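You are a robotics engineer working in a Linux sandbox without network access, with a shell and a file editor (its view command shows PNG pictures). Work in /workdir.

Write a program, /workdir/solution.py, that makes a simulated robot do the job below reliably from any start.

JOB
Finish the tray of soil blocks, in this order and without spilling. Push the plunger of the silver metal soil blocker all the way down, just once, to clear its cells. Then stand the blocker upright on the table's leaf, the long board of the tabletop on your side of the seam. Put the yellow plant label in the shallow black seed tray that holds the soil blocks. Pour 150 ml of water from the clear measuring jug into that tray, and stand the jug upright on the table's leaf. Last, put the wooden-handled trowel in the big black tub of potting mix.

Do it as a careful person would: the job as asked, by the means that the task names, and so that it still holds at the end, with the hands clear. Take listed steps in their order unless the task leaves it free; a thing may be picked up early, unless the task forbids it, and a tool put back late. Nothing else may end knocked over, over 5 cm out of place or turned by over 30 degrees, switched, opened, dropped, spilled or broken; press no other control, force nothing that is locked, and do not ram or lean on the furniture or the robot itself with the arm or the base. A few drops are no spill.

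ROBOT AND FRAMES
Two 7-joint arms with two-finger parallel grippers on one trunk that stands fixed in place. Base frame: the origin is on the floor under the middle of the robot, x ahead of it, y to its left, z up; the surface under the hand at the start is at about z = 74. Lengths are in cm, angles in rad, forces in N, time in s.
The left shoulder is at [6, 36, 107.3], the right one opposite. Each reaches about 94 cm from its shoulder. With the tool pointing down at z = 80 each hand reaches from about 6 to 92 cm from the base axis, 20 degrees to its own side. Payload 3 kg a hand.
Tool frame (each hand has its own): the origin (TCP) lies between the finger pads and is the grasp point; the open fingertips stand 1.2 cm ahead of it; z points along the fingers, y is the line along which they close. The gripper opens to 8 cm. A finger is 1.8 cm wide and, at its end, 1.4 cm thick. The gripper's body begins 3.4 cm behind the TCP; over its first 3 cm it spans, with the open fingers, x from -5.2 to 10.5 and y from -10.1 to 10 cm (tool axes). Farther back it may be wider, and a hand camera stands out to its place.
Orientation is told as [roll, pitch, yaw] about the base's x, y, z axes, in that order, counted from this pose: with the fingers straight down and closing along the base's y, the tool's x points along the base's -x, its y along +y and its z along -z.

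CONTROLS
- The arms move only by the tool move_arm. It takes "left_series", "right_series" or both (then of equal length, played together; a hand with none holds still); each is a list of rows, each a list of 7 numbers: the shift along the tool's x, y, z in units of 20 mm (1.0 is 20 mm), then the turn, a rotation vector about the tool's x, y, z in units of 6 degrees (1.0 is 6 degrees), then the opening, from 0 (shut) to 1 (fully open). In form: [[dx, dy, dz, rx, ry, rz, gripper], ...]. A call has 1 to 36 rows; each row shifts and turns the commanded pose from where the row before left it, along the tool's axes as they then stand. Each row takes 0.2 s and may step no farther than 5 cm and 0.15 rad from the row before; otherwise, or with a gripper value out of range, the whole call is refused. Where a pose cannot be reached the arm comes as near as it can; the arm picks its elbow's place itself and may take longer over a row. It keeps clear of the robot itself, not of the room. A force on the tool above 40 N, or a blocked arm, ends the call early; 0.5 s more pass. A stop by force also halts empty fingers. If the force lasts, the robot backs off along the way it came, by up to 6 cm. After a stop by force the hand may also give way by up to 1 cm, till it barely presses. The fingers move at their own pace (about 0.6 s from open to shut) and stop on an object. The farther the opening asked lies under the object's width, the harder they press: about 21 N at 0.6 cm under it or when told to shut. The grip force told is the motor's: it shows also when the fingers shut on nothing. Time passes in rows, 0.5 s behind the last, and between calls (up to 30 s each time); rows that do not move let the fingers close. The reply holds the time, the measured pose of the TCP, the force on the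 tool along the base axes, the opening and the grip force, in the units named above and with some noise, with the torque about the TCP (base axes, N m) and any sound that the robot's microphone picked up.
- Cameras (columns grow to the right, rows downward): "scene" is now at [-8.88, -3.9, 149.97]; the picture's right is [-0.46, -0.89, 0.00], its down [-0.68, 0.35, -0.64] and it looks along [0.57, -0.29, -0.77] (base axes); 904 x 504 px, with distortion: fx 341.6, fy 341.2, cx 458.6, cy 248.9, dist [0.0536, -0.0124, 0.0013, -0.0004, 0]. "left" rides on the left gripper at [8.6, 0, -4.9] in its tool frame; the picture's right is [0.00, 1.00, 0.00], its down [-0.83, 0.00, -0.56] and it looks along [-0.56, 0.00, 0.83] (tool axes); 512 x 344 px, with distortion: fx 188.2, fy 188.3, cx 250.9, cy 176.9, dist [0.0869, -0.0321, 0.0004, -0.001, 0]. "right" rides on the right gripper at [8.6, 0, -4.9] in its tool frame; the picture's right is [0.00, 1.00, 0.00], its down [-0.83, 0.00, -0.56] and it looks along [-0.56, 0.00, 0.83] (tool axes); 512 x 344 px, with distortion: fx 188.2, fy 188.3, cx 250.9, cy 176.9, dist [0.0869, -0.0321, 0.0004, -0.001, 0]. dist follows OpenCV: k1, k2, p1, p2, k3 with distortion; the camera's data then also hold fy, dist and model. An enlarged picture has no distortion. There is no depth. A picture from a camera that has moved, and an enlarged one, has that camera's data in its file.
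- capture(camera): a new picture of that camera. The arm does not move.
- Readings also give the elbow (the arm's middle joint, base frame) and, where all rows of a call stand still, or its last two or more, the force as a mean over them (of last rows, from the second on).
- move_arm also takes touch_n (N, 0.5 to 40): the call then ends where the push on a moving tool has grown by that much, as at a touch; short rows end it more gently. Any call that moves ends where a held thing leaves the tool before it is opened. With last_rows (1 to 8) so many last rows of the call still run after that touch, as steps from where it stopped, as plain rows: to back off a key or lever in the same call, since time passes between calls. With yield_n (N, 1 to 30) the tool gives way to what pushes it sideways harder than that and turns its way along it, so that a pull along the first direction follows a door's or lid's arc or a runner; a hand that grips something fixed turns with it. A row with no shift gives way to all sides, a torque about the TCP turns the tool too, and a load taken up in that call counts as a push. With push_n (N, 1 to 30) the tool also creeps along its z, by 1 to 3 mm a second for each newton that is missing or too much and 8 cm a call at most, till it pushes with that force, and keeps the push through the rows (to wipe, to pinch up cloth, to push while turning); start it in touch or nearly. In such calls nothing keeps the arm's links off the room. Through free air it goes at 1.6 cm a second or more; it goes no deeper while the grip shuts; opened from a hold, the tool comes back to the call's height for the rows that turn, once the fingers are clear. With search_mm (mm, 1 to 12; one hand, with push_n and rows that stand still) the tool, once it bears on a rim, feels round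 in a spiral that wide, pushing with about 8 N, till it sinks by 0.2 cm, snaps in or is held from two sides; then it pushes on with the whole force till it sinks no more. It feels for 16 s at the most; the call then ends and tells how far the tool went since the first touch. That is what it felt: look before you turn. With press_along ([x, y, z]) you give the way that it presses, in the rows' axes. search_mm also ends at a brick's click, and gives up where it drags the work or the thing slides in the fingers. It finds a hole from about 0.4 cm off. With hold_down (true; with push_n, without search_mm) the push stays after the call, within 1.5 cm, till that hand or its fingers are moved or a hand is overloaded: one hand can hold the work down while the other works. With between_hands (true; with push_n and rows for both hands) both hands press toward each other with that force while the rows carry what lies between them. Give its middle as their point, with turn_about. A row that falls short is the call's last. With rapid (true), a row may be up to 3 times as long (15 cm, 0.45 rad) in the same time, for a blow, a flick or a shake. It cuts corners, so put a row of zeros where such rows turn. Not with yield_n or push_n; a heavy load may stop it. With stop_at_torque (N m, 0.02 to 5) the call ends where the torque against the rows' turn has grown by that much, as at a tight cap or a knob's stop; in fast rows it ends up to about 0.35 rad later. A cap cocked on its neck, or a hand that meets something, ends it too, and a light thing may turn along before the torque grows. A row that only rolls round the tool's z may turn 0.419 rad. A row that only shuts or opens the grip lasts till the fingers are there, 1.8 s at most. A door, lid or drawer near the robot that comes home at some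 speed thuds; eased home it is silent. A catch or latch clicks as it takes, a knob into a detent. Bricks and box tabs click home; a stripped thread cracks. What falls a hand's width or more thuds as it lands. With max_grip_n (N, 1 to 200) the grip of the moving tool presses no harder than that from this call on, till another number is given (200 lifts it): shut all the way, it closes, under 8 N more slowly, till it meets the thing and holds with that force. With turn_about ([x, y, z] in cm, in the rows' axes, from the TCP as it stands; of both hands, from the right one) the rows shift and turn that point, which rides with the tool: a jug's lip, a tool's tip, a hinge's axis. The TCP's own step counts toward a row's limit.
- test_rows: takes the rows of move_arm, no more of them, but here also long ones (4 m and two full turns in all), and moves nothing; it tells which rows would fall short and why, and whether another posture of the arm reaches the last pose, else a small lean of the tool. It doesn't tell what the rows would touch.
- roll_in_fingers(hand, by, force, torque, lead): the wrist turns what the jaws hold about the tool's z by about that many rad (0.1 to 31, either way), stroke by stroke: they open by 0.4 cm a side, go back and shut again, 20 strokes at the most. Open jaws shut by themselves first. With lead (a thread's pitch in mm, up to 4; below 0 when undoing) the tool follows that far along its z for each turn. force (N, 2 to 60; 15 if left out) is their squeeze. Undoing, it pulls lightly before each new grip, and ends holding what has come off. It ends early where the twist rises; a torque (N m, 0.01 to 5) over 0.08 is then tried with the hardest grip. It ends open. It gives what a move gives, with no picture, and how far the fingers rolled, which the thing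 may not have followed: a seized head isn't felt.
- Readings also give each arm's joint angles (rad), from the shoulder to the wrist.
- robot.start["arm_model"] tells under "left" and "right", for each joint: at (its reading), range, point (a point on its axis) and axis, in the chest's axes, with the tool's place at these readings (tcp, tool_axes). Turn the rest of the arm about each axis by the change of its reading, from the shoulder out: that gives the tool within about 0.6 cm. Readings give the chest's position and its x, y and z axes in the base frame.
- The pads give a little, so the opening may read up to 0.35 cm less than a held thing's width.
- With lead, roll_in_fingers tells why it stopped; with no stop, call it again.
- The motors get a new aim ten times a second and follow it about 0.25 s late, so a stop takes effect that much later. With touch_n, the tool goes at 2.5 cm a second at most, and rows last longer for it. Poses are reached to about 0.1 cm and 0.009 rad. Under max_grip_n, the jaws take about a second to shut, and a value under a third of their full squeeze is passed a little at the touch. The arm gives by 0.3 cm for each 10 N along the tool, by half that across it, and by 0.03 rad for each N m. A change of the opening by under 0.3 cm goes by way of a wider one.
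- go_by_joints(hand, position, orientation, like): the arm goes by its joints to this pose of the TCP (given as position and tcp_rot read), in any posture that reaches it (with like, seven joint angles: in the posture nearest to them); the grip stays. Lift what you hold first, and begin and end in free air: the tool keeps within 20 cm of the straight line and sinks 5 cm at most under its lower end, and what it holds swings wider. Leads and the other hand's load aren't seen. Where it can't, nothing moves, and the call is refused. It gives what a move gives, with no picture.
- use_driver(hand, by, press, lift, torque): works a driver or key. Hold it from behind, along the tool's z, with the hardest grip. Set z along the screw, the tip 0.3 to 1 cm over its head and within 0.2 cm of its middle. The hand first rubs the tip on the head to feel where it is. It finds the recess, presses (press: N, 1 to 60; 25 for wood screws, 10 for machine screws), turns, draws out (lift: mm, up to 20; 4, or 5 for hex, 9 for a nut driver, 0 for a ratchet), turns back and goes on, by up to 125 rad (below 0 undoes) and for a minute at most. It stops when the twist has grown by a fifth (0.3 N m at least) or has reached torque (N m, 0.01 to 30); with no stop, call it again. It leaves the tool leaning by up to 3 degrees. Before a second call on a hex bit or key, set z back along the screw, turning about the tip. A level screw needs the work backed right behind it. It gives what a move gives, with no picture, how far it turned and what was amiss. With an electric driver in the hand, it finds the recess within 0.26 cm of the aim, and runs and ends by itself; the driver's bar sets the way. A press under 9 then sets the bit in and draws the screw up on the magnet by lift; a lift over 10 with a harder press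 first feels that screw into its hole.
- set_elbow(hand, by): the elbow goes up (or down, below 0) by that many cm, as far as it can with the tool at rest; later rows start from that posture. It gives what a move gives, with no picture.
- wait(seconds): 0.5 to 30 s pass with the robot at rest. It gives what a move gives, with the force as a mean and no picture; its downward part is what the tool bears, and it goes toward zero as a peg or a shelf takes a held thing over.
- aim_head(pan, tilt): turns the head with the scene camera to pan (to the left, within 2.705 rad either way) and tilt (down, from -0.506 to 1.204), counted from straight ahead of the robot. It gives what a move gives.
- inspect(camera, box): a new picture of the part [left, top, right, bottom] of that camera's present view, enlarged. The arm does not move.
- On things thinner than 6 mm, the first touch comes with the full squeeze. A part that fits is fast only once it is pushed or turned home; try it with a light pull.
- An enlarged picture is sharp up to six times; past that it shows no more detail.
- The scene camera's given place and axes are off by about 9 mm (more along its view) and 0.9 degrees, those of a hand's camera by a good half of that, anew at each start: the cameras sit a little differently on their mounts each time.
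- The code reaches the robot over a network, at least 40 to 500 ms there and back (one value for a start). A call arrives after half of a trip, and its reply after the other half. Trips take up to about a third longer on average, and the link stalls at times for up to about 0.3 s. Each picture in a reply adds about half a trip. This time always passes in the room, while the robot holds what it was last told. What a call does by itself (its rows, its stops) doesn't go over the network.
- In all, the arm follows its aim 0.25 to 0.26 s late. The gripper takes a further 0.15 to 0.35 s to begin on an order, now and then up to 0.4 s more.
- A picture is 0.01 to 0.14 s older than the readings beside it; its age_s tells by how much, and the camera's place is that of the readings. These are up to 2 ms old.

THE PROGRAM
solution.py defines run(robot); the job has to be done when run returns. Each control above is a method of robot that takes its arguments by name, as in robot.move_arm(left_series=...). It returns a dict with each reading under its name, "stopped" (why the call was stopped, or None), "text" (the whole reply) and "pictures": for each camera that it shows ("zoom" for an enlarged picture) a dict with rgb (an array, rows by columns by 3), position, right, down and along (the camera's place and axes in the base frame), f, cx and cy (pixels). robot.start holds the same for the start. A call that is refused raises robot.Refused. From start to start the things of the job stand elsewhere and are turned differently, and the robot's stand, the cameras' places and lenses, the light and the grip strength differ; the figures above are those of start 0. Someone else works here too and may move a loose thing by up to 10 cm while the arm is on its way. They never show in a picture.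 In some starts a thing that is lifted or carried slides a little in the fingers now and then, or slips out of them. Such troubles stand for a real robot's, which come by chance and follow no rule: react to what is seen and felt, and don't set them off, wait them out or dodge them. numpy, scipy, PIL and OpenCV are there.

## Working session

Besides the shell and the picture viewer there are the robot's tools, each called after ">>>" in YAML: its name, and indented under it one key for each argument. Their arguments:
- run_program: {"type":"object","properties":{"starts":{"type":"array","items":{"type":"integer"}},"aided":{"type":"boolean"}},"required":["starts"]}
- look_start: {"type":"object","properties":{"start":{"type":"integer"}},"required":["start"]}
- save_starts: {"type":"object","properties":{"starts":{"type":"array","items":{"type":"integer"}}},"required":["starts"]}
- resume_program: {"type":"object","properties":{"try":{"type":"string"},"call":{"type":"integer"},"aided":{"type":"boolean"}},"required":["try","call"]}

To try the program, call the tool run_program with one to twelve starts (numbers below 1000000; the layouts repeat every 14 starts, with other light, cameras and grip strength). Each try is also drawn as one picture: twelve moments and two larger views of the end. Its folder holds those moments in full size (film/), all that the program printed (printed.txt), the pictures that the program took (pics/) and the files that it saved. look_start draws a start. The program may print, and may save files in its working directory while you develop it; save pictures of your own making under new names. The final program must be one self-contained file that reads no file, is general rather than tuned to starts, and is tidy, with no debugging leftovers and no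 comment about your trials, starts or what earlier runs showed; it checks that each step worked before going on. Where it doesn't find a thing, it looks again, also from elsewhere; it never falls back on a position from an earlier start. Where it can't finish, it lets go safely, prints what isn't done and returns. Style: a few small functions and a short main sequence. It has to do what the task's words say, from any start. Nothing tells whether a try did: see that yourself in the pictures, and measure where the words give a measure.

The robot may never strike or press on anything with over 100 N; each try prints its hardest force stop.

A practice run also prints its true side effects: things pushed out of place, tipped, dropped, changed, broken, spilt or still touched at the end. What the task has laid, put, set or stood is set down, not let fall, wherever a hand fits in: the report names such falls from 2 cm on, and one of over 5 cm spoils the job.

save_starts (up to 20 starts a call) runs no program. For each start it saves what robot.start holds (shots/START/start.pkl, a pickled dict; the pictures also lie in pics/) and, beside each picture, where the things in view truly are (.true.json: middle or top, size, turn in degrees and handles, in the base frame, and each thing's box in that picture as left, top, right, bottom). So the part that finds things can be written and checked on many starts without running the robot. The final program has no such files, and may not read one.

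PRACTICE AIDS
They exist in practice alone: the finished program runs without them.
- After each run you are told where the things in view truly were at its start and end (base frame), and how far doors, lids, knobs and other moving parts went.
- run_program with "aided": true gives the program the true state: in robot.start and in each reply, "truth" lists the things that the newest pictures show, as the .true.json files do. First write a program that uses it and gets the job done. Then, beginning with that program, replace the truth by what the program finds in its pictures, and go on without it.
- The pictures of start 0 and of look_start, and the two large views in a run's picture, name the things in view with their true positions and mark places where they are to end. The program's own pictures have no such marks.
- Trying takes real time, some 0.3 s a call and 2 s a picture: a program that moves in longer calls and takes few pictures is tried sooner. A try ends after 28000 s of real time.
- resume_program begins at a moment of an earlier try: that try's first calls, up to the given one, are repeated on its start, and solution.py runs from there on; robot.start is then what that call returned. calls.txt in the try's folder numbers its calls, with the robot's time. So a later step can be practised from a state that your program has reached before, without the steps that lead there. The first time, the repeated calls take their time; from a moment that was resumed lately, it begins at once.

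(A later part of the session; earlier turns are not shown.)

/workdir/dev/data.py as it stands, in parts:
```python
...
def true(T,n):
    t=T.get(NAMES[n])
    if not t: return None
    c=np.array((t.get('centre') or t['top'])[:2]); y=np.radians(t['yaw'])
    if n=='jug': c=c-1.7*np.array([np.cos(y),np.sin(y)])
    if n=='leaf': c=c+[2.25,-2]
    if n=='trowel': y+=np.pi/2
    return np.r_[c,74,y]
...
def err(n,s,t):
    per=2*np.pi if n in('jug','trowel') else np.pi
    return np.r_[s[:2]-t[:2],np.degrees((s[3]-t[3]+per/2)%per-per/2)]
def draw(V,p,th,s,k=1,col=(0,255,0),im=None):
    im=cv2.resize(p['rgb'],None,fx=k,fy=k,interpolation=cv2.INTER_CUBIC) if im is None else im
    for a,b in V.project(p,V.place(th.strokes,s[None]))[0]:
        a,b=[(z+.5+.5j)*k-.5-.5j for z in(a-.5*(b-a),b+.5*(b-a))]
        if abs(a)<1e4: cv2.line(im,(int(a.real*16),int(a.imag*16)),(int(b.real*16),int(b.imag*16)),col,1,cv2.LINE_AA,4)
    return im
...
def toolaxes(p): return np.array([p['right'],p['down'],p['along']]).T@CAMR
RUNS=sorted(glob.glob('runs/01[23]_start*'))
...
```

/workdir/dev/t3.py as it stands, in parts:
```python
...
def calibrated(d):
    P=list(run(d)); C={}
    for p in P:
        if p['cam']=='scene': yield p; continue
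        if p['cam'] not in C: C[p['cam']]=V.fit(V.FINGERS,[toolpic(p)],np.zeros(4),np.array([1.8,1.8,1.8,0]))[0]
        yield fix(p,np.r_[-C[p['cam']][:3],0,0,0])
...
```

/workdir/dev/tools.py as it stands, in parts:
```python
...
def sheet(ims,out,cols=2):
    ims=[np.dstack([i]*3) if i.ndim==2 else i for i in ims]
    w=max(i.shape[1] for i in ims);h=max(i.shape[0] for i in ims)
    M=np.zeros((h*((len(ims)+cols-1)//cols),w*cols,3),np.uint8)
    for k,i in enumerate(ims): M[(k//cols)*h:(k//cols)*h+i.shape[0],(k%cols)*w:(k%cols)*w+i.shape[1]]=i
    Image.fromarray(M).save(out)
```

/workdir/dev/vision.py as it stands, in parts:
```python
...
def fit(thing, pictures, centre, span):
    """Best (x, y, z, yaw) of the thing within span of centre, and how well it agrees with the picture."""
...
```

View /workdir/v/t3_leaf.png

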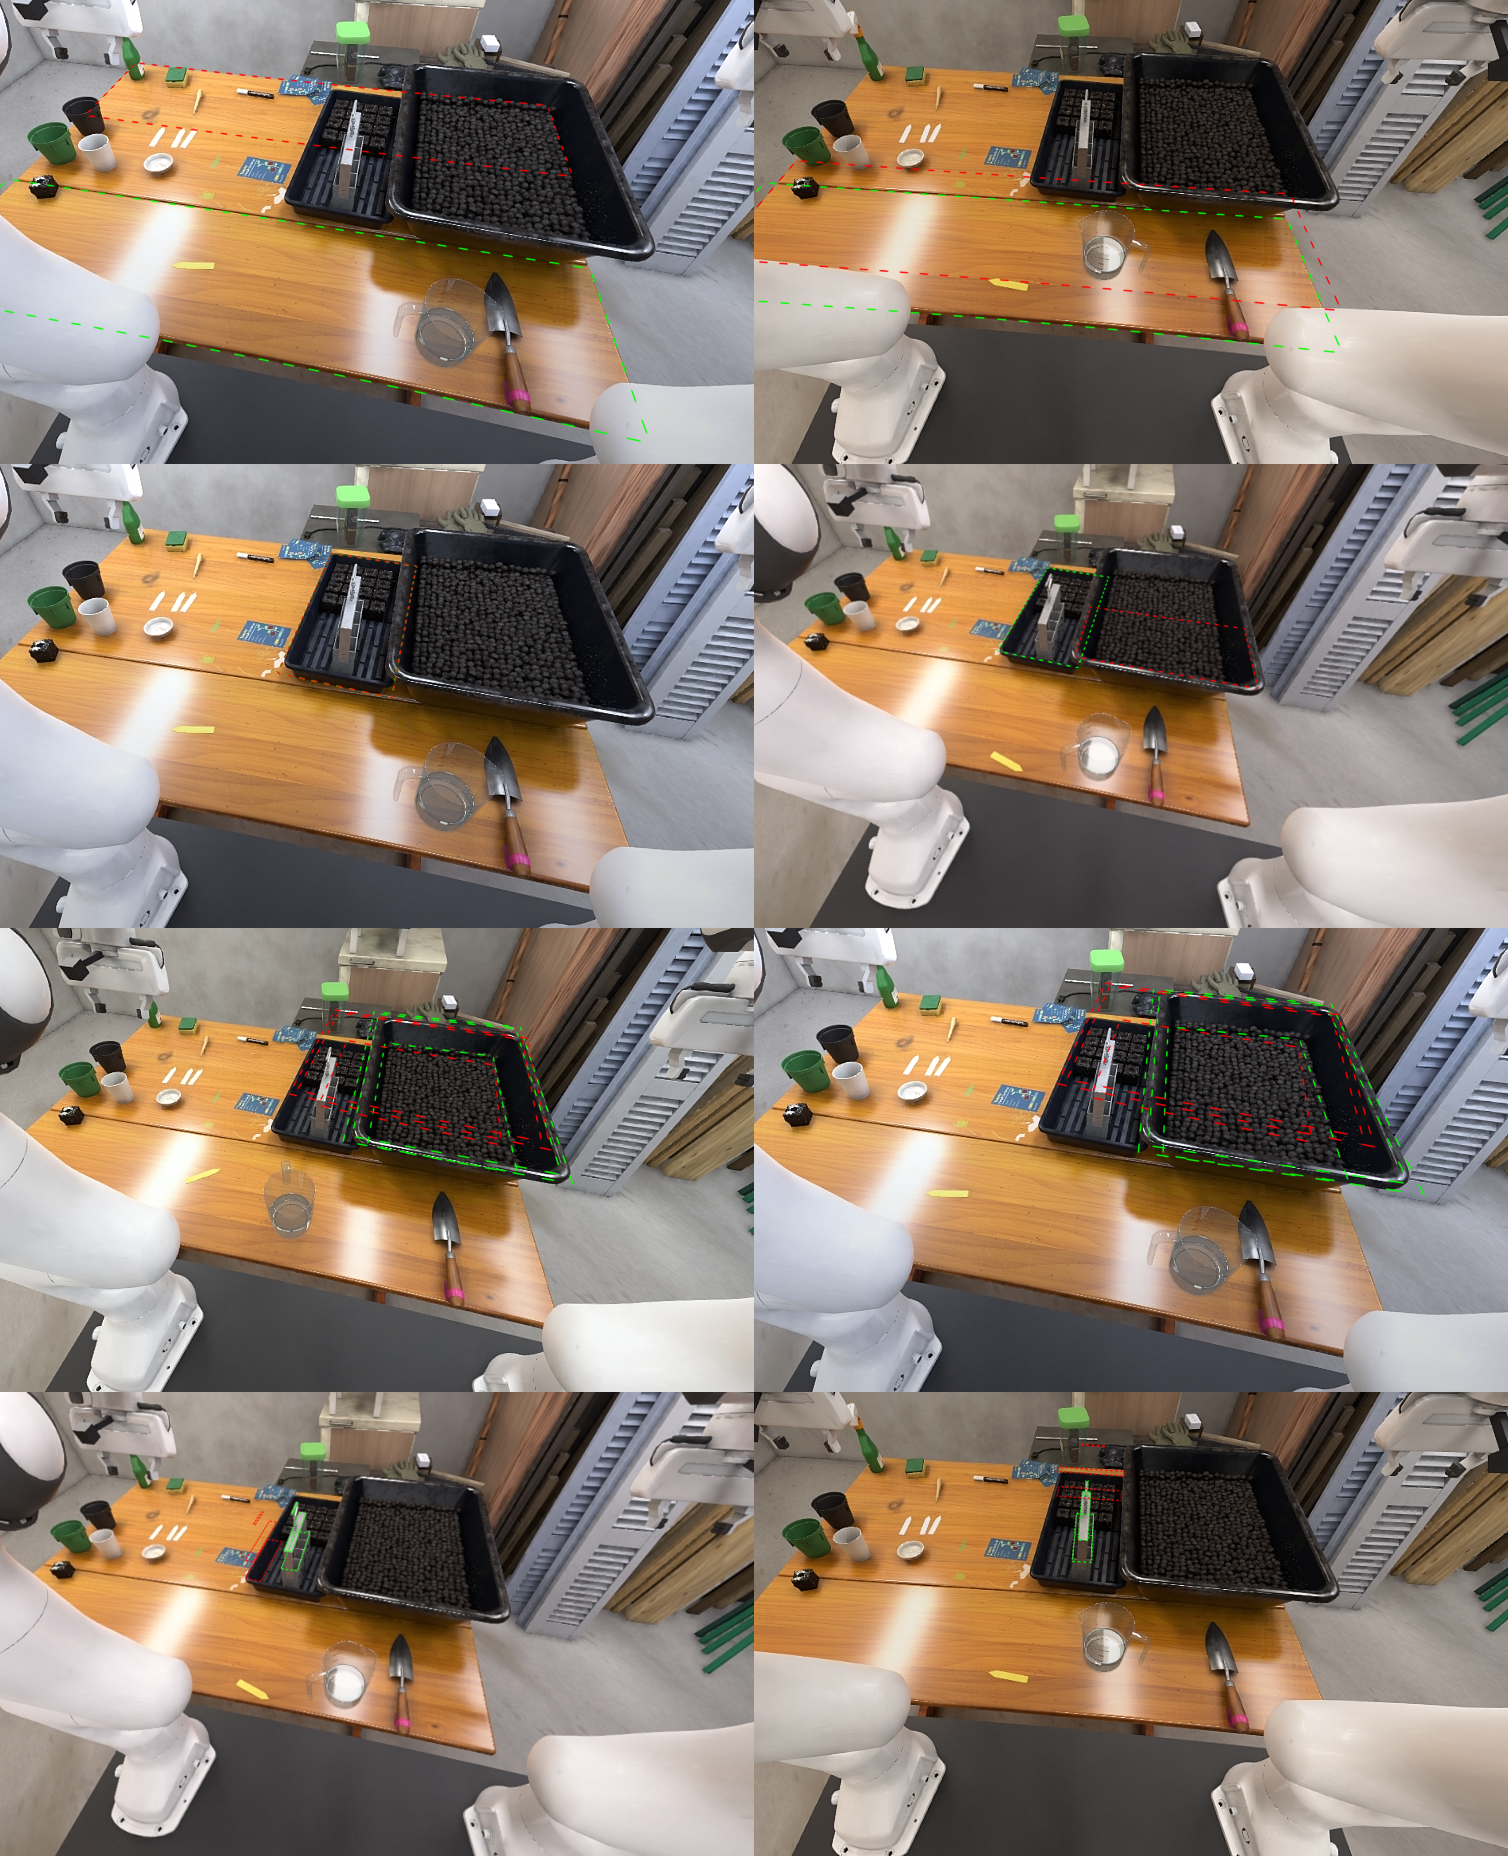

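```bash
cd /workdir; cat > dev/t4.py <<'E'
from t3 import *
rng=np.random.default_rng(0); OUT=[]
for cfg in sys.argv[2:]:
    exec(cfg,V.__dict__); print(cfg); R={}
    for d in RUNS:
        for p in list(calibrated(d))[3:]:
            tcp=p['position']-toolaxes(p)@[8.6,0,-4.9]
            def g(n): t=true(p['T'],n); return np.linalg.norm(t[:2]+(8 if n=='jug' else 0)*np.array([np.cos(t[3]),np.sin(t[3])])-tcp[:2])
            n=min(('blocker','label','jug','trowel'),key=g); th=getattr(V,n.upper()); t=true(p['T'],n)
            if n not in sys.argv[1]: continue
            low=tcp[2]<{'blocker':104,'jug':90}.get(n,80)
            s,q=V.fit(th,[p],t+rng.normal(size=4)*[1,1,0,.08],np.array([4,4,0,.35]))
            f=V.fit(th,[p],t+[*(toolaxes(p)[:2,1]*(7 if n!='jug' else -12*np.sign((t[:2]-tcp[:2])@toolaxes(p)[:2,1]))),0,0],np.array([1,1,0,.2]))[1]
            e=err(n,s,t); c,si=np.cos(t[3]),np.sin(t[3]); e[:2]=[c*e[0]+si*e[1],-si*e[0]+c*e[1]]
            R.setdefault((n,low),[]).append((np.r_[e,q,f],draw(V,p,th,s,1),d))
    for k in sorted(R):
        a=np.array([r[0] for r in R[k]]); w=np.argsort(-(abs(a[:,0])+abs(a[:,1])+abs(a[:,2])*.15))
        print('  %-8s %d n=%d'%(*k,len(a)),'bias',a[:,:3].mean(0),'sd',a[:,:3].std(0),'max',abs(a[:,:3]).max(0),'q %.2f..%.2f none<%.2f'%(a[:,3].min(),a[:,3].max(),a[:,4].max()),R[k][w[0]][2][-2:])
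        OUT+=[R[k][i][1] for i in w[:2]]
sheet(OUT[-16:],'v/t4.png',4)
E
export OMP_NUM_THREADS=1; (python3 dev/t4.py blocker,label,jug,trowel 'EPS=2;DOG=0;BAL=0;NORM=0' 'EPS=2;DOG=1;BAL=0;NORM=0'  > v/o1 &  sleep 3; python3 dev/t4.py blocker,label,jug,trowel 'EPS=2;DOG=1;BAL=0;NORM=2' 'EPS=2;DOG=1;BAL=.5;NORM=2' > v/o2; wait); cat v/o1 v/o2
```

```text
EPS=2;DOG=0;BAL=0;NORM=0
  blocker  0 n=14 bias [ 0.18 -0.   -0.18] sd [0.14 0.09 0.23] max [0.46 0.19 0.68] q 0.74..0.78 none<0.57 30
  blocker  1 n=14 bias [ 0.19 -0.04 -0.1 ] sd [0.25 0.05 0.28] max [0.99 0.12 0.67] q 0.67..0.75 none<0.47 35
  jug      0 n=14 bias [0.15 0.06 0.34] sd [0.17 0.12 2.73] max [0.46 0.28 6.35] q 0.54..0.61 none<0.28 34
  jug      1 n=14 bias [-0.15 -0.01 -0.45] sd [0.17 0.19 6.08] max [ 0.4   0.35 16.58] q 0.34..0.42 none<0.24 30
  label    0 n=14 bias [ 1.47  0.01 -0.04] sd [0.19 0.06 0.31] max [1.72 0.14 0.52] q 0.60..0.69 none<0.15 29
  label    1 n=14 bias [ 1.33 -0.02 -0.25] sd [0.37 0.03 0.37] max [1.6  0.08 0.93] q 0.36..0.69 none<0.11 35
  trowel   0 n=14 bias [-0.16 -0.03 -0.45] sd [0.39 0.11 0.6 ] max [0.67 0.2  1.21] q 0.53..0.74 none<0.28 36
  trowel   1 n=6 bias [-1.03 -0.17 -1.65] sd [1.93 0.07 0.93] max [3.28 0.24 2.4 ] q 0.26..0.37 none<0.16 33
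EPS=2;DOG=1;BAL=0;NORM=0
  blocker  0 n=14 bias [ 0.14 -0.01 -0.15] sd [0.13 0.09 0.25] max [0.39 0.17 0.54] q 0.28..0.31 none<0.24 40
  blocker  1 n=14 bias [ 0.03 -0.04 -0.05] sd [0.19 0.04 0.33] max [0.53 0.12 0.69] q 0.28..0.38 none<0.23 32
  jug      0 n=14 bias [0.16 0.06 0.17] sd [0.16 0.11 2.92] max [0.43 0.26 6.63] q 0.29..0.33 none<0.15 34
  jug      1 n=14 bias [-0.08 -0.05 -2.88] sd [ 0.19  0.3  12.22] max [ 0.4   0.83 21.15] q 0.16..0.22 none<0.13 29
  label    0 n=14 bias [ 1.5   0.01 -0.11] sd [0.18 0.06 0.3 ] max [1.74 0.14 0.63] q 0.47..0.52 none<0.11 29
  label    1 n=14 bias [ 1.46 -0.02 -0.21] sd [0.21 0.03 0.49] max [1.76 0.07 1.19] q 0.26..0.53 none<0.08 33
  trowel   0 n=14 bias [ 0.28 -0.   -0.24] sd [0.47 0.11 0.52] max [1.04 0.22 1.3 ] q 0.27..0.53 none<0.16 31
  trowel   1 n=6 bias [-1.05 -0.18 -1.76] sd [2.   0.06 0.99] max [3.41 0.25 2.82] q 0.16..0.21 none<0.13 33
EPS=2;DOG=1;BAL=0;NORM=2
  blocker  0 n=14 bias [ 0.22 -0.01 -0.18] sd [0.13 0.09 0.23] max [0.45 0.19 0.68] q 0.35..0.41 none<0.31 30
  blocker  1 n=14 bias [-0.23 -0.04 -0.13] sd [1.04 0.04 0.31] max [3.68 0.1  0.67] q 0.26..0.45 none<0.30 36
  jug      0 n=14 bias [0.11 0.06 4.01] sd [0.17 0.12 9.38] max [ 0.43  0.27 18.03] q 0.32..0.38 none<0.16 32
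  jug      1 n=14 bias [-0.12 -0.05 -1.85] sd [ 0.23  0.34 12.24] max [ 0.61  0.89 21.29] q 0.16..0.23 none<0.13 30
  label    0 n=14 bias [ 1.48  0.   -0.16] sd [0.16 0.07 0.31] max [1.65 0.14 0.55] q 0.58..0.65 none<0.12 29
  label    1 n=14 bias [ 1.45 -0.02 -0.25] sd [0.15 0.04 0.37] max [1.6  0.09 0.93] q 0.30..0.65 none<0.10 36
  trowel   0 n=14 bias [ 0.38 -0.   -0.17] sd [0.37 0.11 0.35] max [0.97 0.2  0.95] q 0.32..0.60 none<0.17 31
  trowel   1 n=6 bias [  0.04   0.73 -12.46] sd [ 1.83  1.23 15.89] max [ 3.4   2.64 35.26] q 0.15..0.20 none<0.14 38
EPS=2;DOG=1;BAL=.5;NORM=2
  blocker  0 n=14 bias [ 0.33  0.26 -0.54] sd [0.34 0.93 1.27] max [1.5  3.59 5.09] q 0.27..0.43 none<0.27 36
  blocker  1 n=14 bias [-0.12 -0.04 -0.11] sd [0.69 0.05 0.23] max [2.38 0.12 0.43] q 0.30..0.43 none<0.29 33
  jug      0 n=14 bias [0.11 0.05 4.01] sd [0.17 0.12 9.41] max [ 0.47  0.26 18.2 ] q 0.32..0.38 none<0.15 32
  jug      1 n=14 bias [-0.12 -0.04 -1.89] sd [ 0.24  0.34 12.25] max [ 0.62  0.88 21.15] q 0.17..0.23 none<0.13 29
  label    0 n=14 bias [ 1.51  0.01 -0.11] sd [0.29 0.06 0.3 ] max [2.32 0.14 0.63] q 0.51..0.60 none<0.12 40
  label    1 n=14 bias [ 1.41 -0.02 -0.27] sd [0.22 0.04 0.51] max [1.69 0.07 1.19] q 0.28..0.61 none<0.11 35
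  trowel   0 n=14 bias [ 0.33 -0.   -0.19] sd [0.48 0.12 0.36] max [1.04 0.22 0.94] q 0.30..0.59 none<0.20 31
  trowel   1 n=6 bias [-1.06 -0.17 -1.76] sd [2.01 0.06 0.74] max [3.41 0.24 2.76] q 0.18..0.23 none<0.14 33
```

View /workdir/v/t4.png

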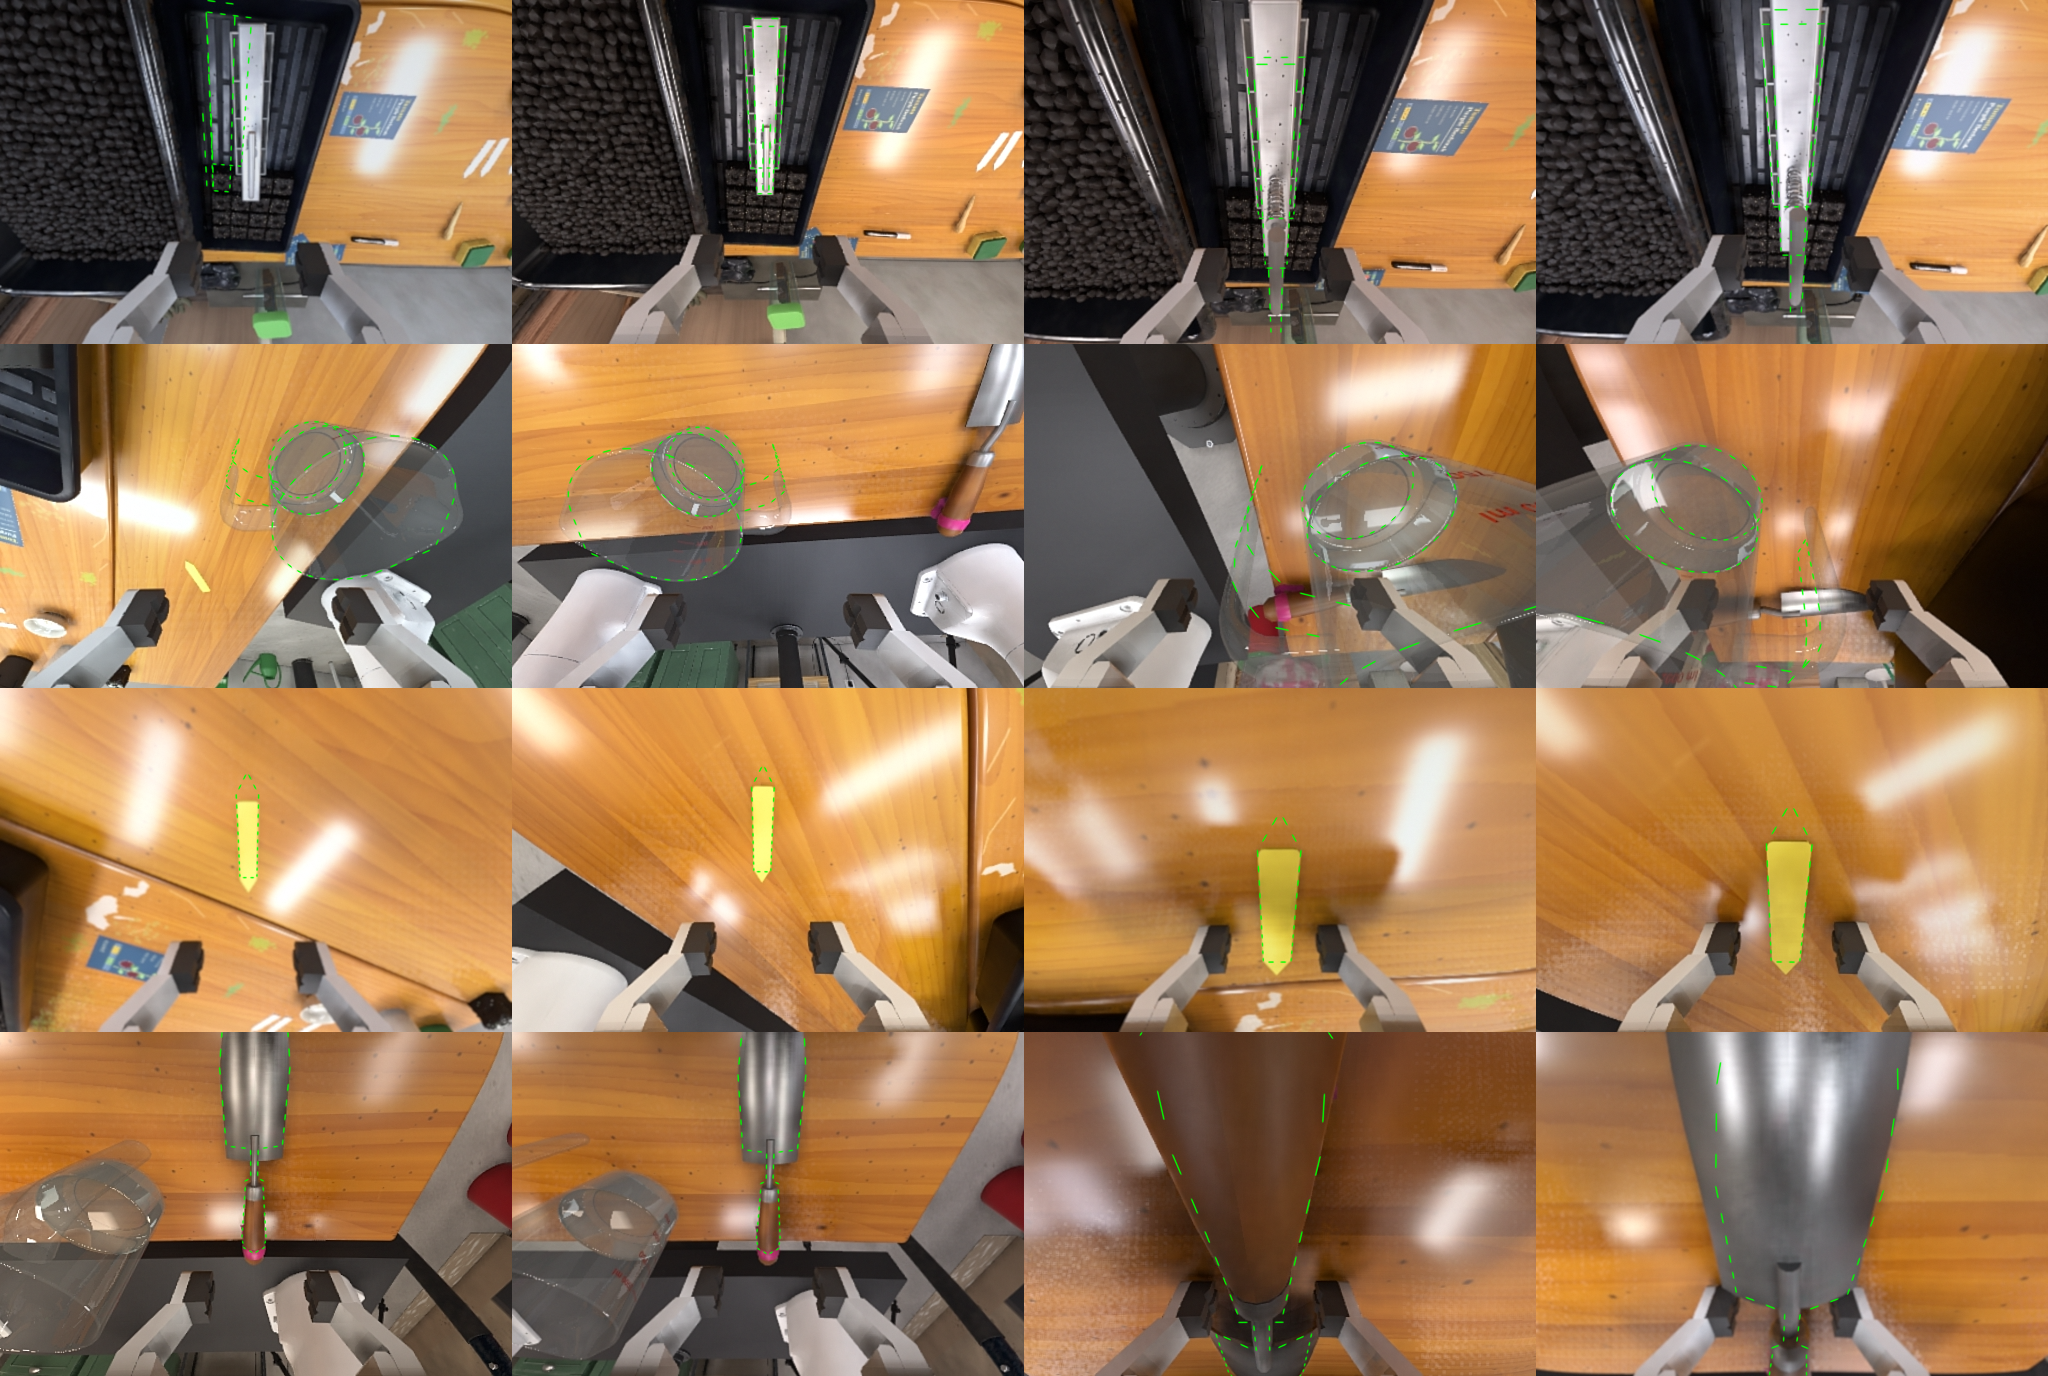

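```bash
cd /workdir && ls -la . dev runs | head -150 && cat dev/motion.py && cat dev/spy.py
```

```text
.:
total 48
drwxr-xr-x  8 agent agent 4096 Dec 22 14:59 .
drwxr-xr-x 22 root  root  4096 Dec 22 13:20 ..
drwxr-xr-x  2 agent agent 4096 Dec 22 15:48 dev
-rwxr-xr-x  1 agent agent  312 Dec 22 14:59 lg
-rw-r--r--  1 agent agent  466 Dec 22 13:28 mont.py
drwxr-xr-x  2 agent agent 4096 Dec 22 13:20 pics
drwxr-xr-x 41 agent agent 4096 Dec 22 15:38 runs
drwxr-xr-x 22 agent agent 4096 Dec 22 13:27 shots
-rw-r--r--  1 agent agent 5173 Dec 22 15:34 solution.py
drwxr-xr-x  3 agent agent 4096 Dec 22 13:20 start0
drwxr-xr-x  2 agent agent 4096 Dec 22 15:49 v

dev:
total 128
drwxr-xr-x 2 agent agent 4096 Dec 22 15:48 .
drwxr-xr-x 8 agent agent 4096 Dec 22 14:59 ..
-rw-r--r-- 1 agent agent 1865 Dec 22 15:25 cal.pkl
-rw-r--r-- 1 agent agent 2511 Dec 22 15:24 cal.py
-rw-r--r-- 1 agent agent  486 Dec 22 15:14 ch.py
-rw-r--r-- 1 agent agent 2134 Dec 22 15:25 data.py
-rw-r--r-- 1 agent agent  940 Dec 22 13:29 e1.py
-rw-r--r-- 1 agent agent 1839 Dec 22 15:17 e10.py
-rw-r--r-- 1 agent agent  270 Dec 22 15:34 e11.py
-rw-r--r-- 1 agent agent 2125 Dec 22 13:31 e2.py
-rw-r--r-- 1 agent agent  625 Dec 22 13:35 e3.py
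-rw-r--r-- 1 agent agent 1093 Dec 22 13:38 e4.py
-rw-r--r-- 1 agent agent  687 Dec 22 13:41 e5.py
-rw-r--r-- 1 agent agent  906 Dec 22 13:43 e6.py
-rw-r--r-- 1 agent agent 1518 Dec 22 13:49 e7.py
-rw-r--r-- 1 agent agent 3906 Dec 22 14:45 e8.py
-rw-r--r-- 1 agent agent 1699 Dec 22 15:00 e9.py
-rw-r--r-- 1 agent agent  777 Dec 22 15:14 fi.py
-rw-r--r-- 1 agent agent  824 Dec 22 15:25 fi2.py
-rw-r--r-- 1 agent agent  811 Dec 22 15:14 lay.py
-rw-r--r-- 1 agent agent 3025 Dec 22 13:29 lib0.py
-rw-r--r-- 1 agent agent 3039 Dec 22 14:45 motion.py
-rw-r--r-- 1 agent agent  570 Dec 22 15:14 r1.py
-rw-r--r-- 1 agent agent  628 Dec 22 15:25 r2.py
-rw-r--r-- 1 agent agent 1864 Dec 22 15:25 spy.py
-rw-r--r-- 1 agent agent  550 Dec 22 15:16 t1.py
-rw-r--r-- 1 agent agent 1650 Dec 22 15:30 t2.py
-rw-r--r-- 1 agent agent 2354 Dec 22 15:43 t3.py
-rw-r--r-- 1 agent agent 1385 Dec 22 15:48 t4.py
-rw-r--r-- 1 agent agent 1501 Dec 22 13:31 tools.py
-rw-r--r-- 1 agent agent 5843 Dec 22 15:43 vision.py

runs:
total 164
drwxr-xr-x 41 agent agent 4096 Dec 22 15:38 .
drwxr-xr-x  8 agent agent 4096 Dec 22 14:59 ..
drwxr-xr-x  4 agent agent 4096 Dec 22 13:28 002_start2
drwxr-xr-x  4 agent agent 4096 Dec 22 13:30 003_start2
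drwxr-xr-x  4 agent agent 4096 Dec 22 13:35 004_start2
drwxr-xr-x  4 agent agent 4096 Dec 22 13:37 005_start2
drwxr-xr-x  4 agent agent 4096 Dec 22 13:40 006_start2
drwxr-xr-x  4 agent agent 4096 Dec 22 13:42 007_start2
drwxr-xr-x  4 agent agent 4096 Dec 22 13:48 008_start2
drwxr-xr-x  4 agent agent 4096 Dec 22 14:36 009_start2
drwxr-xr-x  4 agent agent 4096 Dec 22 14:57 010_start0
drwxr-xr-x  4 agent agent 4096 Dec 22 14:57 010_start1
drwxr-xr-x  4 agent agent 4096 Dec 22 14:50 010_start11
drwxr-xr-x  4 agent agent 4096 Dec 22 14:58 010_start6
drwxr-xr-x  4 agent agent 4096 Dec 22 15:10 011_start14
drwxr-xr-x  4 agent agent 4096 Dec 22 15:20 012_start28
drwxr-xr-x  4 agent agent 4096 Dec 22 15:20 012_start29
drwxr-xr-x  4 agent agent 4096 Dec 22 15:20 012_start30
drwxr-xr-x  4 agent agent 4096 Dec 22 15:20 012_start31
drwxr-xr-x  4 agent agent 4096 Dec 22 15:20 012_start32
drwxr-xr-x  4 agent agent 4096 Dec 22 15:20 012_start33
drwxr-xr-x  4 agent agent 4096 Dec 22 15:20 012_start34
drwxr-xr-x  4 agent agent 4096 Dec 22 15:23 013_start35
drwxr-xr-x  4 agent agent 4096 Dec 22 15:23 013_start36
drwxr-xr-x  4 agent agent 4096 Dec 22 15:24 013_start37
drwxr-xr-x  4 agent agent 4096 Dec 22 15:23 013_start38
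drwxr-xr-x  4 agent agent 4096 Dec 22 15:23 013_start39
drwxr-xr-x  4 agent agent 4096 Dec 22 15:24 013_start40
drwxr-xr-x  4 agent agent 4096 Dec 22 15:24 013_start41
drwxr-xr-x  4 agent agent 4096 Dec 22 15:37 014_start42
drwxr-xr-x  4 agent agent 4096 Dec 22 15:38 014_start43
drwxr-xr-x  4 agent agent 4096 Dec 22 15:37 014_start44
drwxr-xr-x  4 agent agent 4096 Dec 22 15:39 014_start45
drwxr-xr-x  4 agent agent 4096 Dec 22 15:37 014_start46
drwxr-xr-x  4 agent agent 4096 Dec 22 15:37 014_start47
drwxr-xr-x  4 agent agent 4096 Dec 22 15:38 014_start48
drwxr-xr-x  4 agent agent 4096 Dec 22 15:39 014_start49
drwxr-xr-x  4 agent agent 4096 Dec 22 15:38 014_start50
drwxr-xr-x  4 agent agent 4096 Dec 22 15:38 014_start51
drwxr-xr-x  4 agent agent 4096 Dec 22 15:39 014_start52
drwxr-xr-x  4 agent agent 4096 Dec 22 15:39 014_start53
import numpy as np
from scipy.spatial.transform import Rotation

TABLE = 74.0
DOWN = np.diag([-1.0, 1.0, -1.0])

def wrap(angle):
    return (angle + np.pi) % (2 * np.pi) - np.pi

def heading(angle):
    return np.array([np.cos(angle), np.sin(angle)])

def axes(pose):
    return Rotation.from_euler("xyz", pose[3:]).as_matrix() @ DOWN

def at(xy, z, yaw, roll=0.0, pitch=0.0):
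    return np.array([xy[0], xy[1], z, roll, pitch, yaw])

class Hand:
    def __init__(self, robot, side):
        self.robot, self.side = robot, side
        self.sign = 1 if side == "left" else -1
        self.shoulder = np.array([6.0, 36.0 * self.sign])
        self.opening = 1.0
        self.read(robot.start)

    def read(self, reply):
        self.pose = np.r_[reply[self.side + "_position"], reply[self.side + "_tcp_rot"]]
        self.gap = reply[self.side + "_finger_gap"]
        return reply

    def polar(self, pose):
        dx, dy = pose[:2] - self.shoulder
        bearing = np.arctan2(dy, dx)
        return np.r_[np.hypot(dx, dy), bearing, pose[2:5], wrap(pose[5] - bearing + self.sign * np.pi / 4)]

    def rows(self, poses, step, turn):
        rows, last = [], self.pose
        for goal in poses:
            a, b = self.polar(last), self.polar(goal)
            d = b - a
            length = np.linalg.norm([d[0], d[1] * max(a[0], b[0]), d[2]])
            count = int(max(length / step, np.linalg.norm([d[3], d[4], d[5] + d[1]]) / turn)) + 1
            for r, bearing, z, roll, pitch, twist in np.linspace(a, b, count + 1)[1:]:
                pose = at(self.shoulder + r * heading(bearing), z, twist + bearing - self.sign * np.pi / 4, roll, pitch)
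                frame = axes(last).T
                spin = Rotation.from_matrix(frame @ axes(pose)).as_rotvec(degrees=True)
                rows.append(np.r_[frame @ (pose - last)[:3] / 2, spin / 6, self.opening].tolist())
                last = pose
        return rows

    def play(self, rows, **options):
        for i in range(0, len(rows), 36):
            reply = self.read(self.robot.move_arm(**{self.side + "_series": rows[i:i + 36]}, **options))
            if reply["stopped"]:
                return reply["stopped"]

    def move(self, *poses, step=3.5, turn=0.13, **options):
        return self.play(self.rows(poses, step, turn), **options)

    def level(self, z, **options):
        return self.move(np.r_[self.pose[:2], z, self.pose[3:]], **options)

    def reaches(self, *poses):
        rows = self.rows(poses, 12, 0.6)
        return "would fall short" not in self.robot.test_rows(**{self.side + "_series": rows})["text"]

    def jaws(self, opening):
        self.opening = opening
        self.play([[0] * 6 + [opening]] * 4)

    def load(self, seconds):
        return -self.read(self.robot.wait(seconds=seconds))[self.side + "_mean force"][2]

    def look(self):
        return self.robot.capture(camera=self.side)["pictures"][self.side]

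    def park(self):
        self.level(max(self.pose[2], 108))
        self.move(at([48, 52 * self.sign], 120, 0))

import pickle as _pk, time as _tm
class Spy:
    """dev only: logs calls, truth changes"""
    def __init__(s,robot):
        s._r=robot; s.start=robot.start; s.Refused=robot.Refused; s.T={}; s.log=[]; s.n=0; s.note(robot.start,'start',{})
    def out(s,*a): print(*a,file=open('spy.txt','a'))
    def note(s,r,name,kw):
        for t in r.get('truth') or []:
            if t['name']=='soil block' or (t['name']=='plant label' and t['centre'][0]>70 and t['centre'][1]>45): continue
            o=s.T.get(t['name']); s.T[t['name']]=t
            if o and 'centre' in t and 'yaw' in t and (np.linalg.norm(np.subtract(o['centre'],t['centre']))>.25 or abs(o['tilt']-t['tilt'])>1):
                s.out('      TRUE',t['name'],t['centre'],t['yaw'],t['tilt'])
        if r.get('pictures'):
            s.log.append((s.n,name,kw,{k:{a:b for a,b in p.items() if a!='rgb'} for k,p in r['pictures'].items()},dict(s.T),{k:v for k,v in r.items() if k.endswith(('position','tcp_rot'))}))
            _pk.dump(s.log,open('log.pkl','wb'))
    def __getattr__(s,name):
        f=getattr(s._r,name)
        def call(**kw):
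            r=f(**kw); s.n+=1
            if name in('move_arm','wait','go_by_joints'):
                h=s.h='left' if 'left_series' in kw else 'right' if 'right_series' in kw else kw.get('hand') or s.h
                extra=[l for l in r['text'].split('\n') if not l.startswith(('time_s','left_','right_','chest','head','left joints','right joints'))]
                s.out('  #%d'%s.n,name[:4],h[0],r['time_s'],r[h+'_position'],r[h+'_tcp_rot'],r.get(h+'_mean force') or r[h+'_contact_force'],'gap',r[h+'_finger_gap'],r[h+'_gripper_force'],'q',[round(v,1) for v in r[h+'_joint angles']],' | '.join(extra)[:130])
            elif name=='test_rows': s.out('  #%d'%s.n,r['text'][:200])
            s.note(r,name,kw)
            return r
        return call
```

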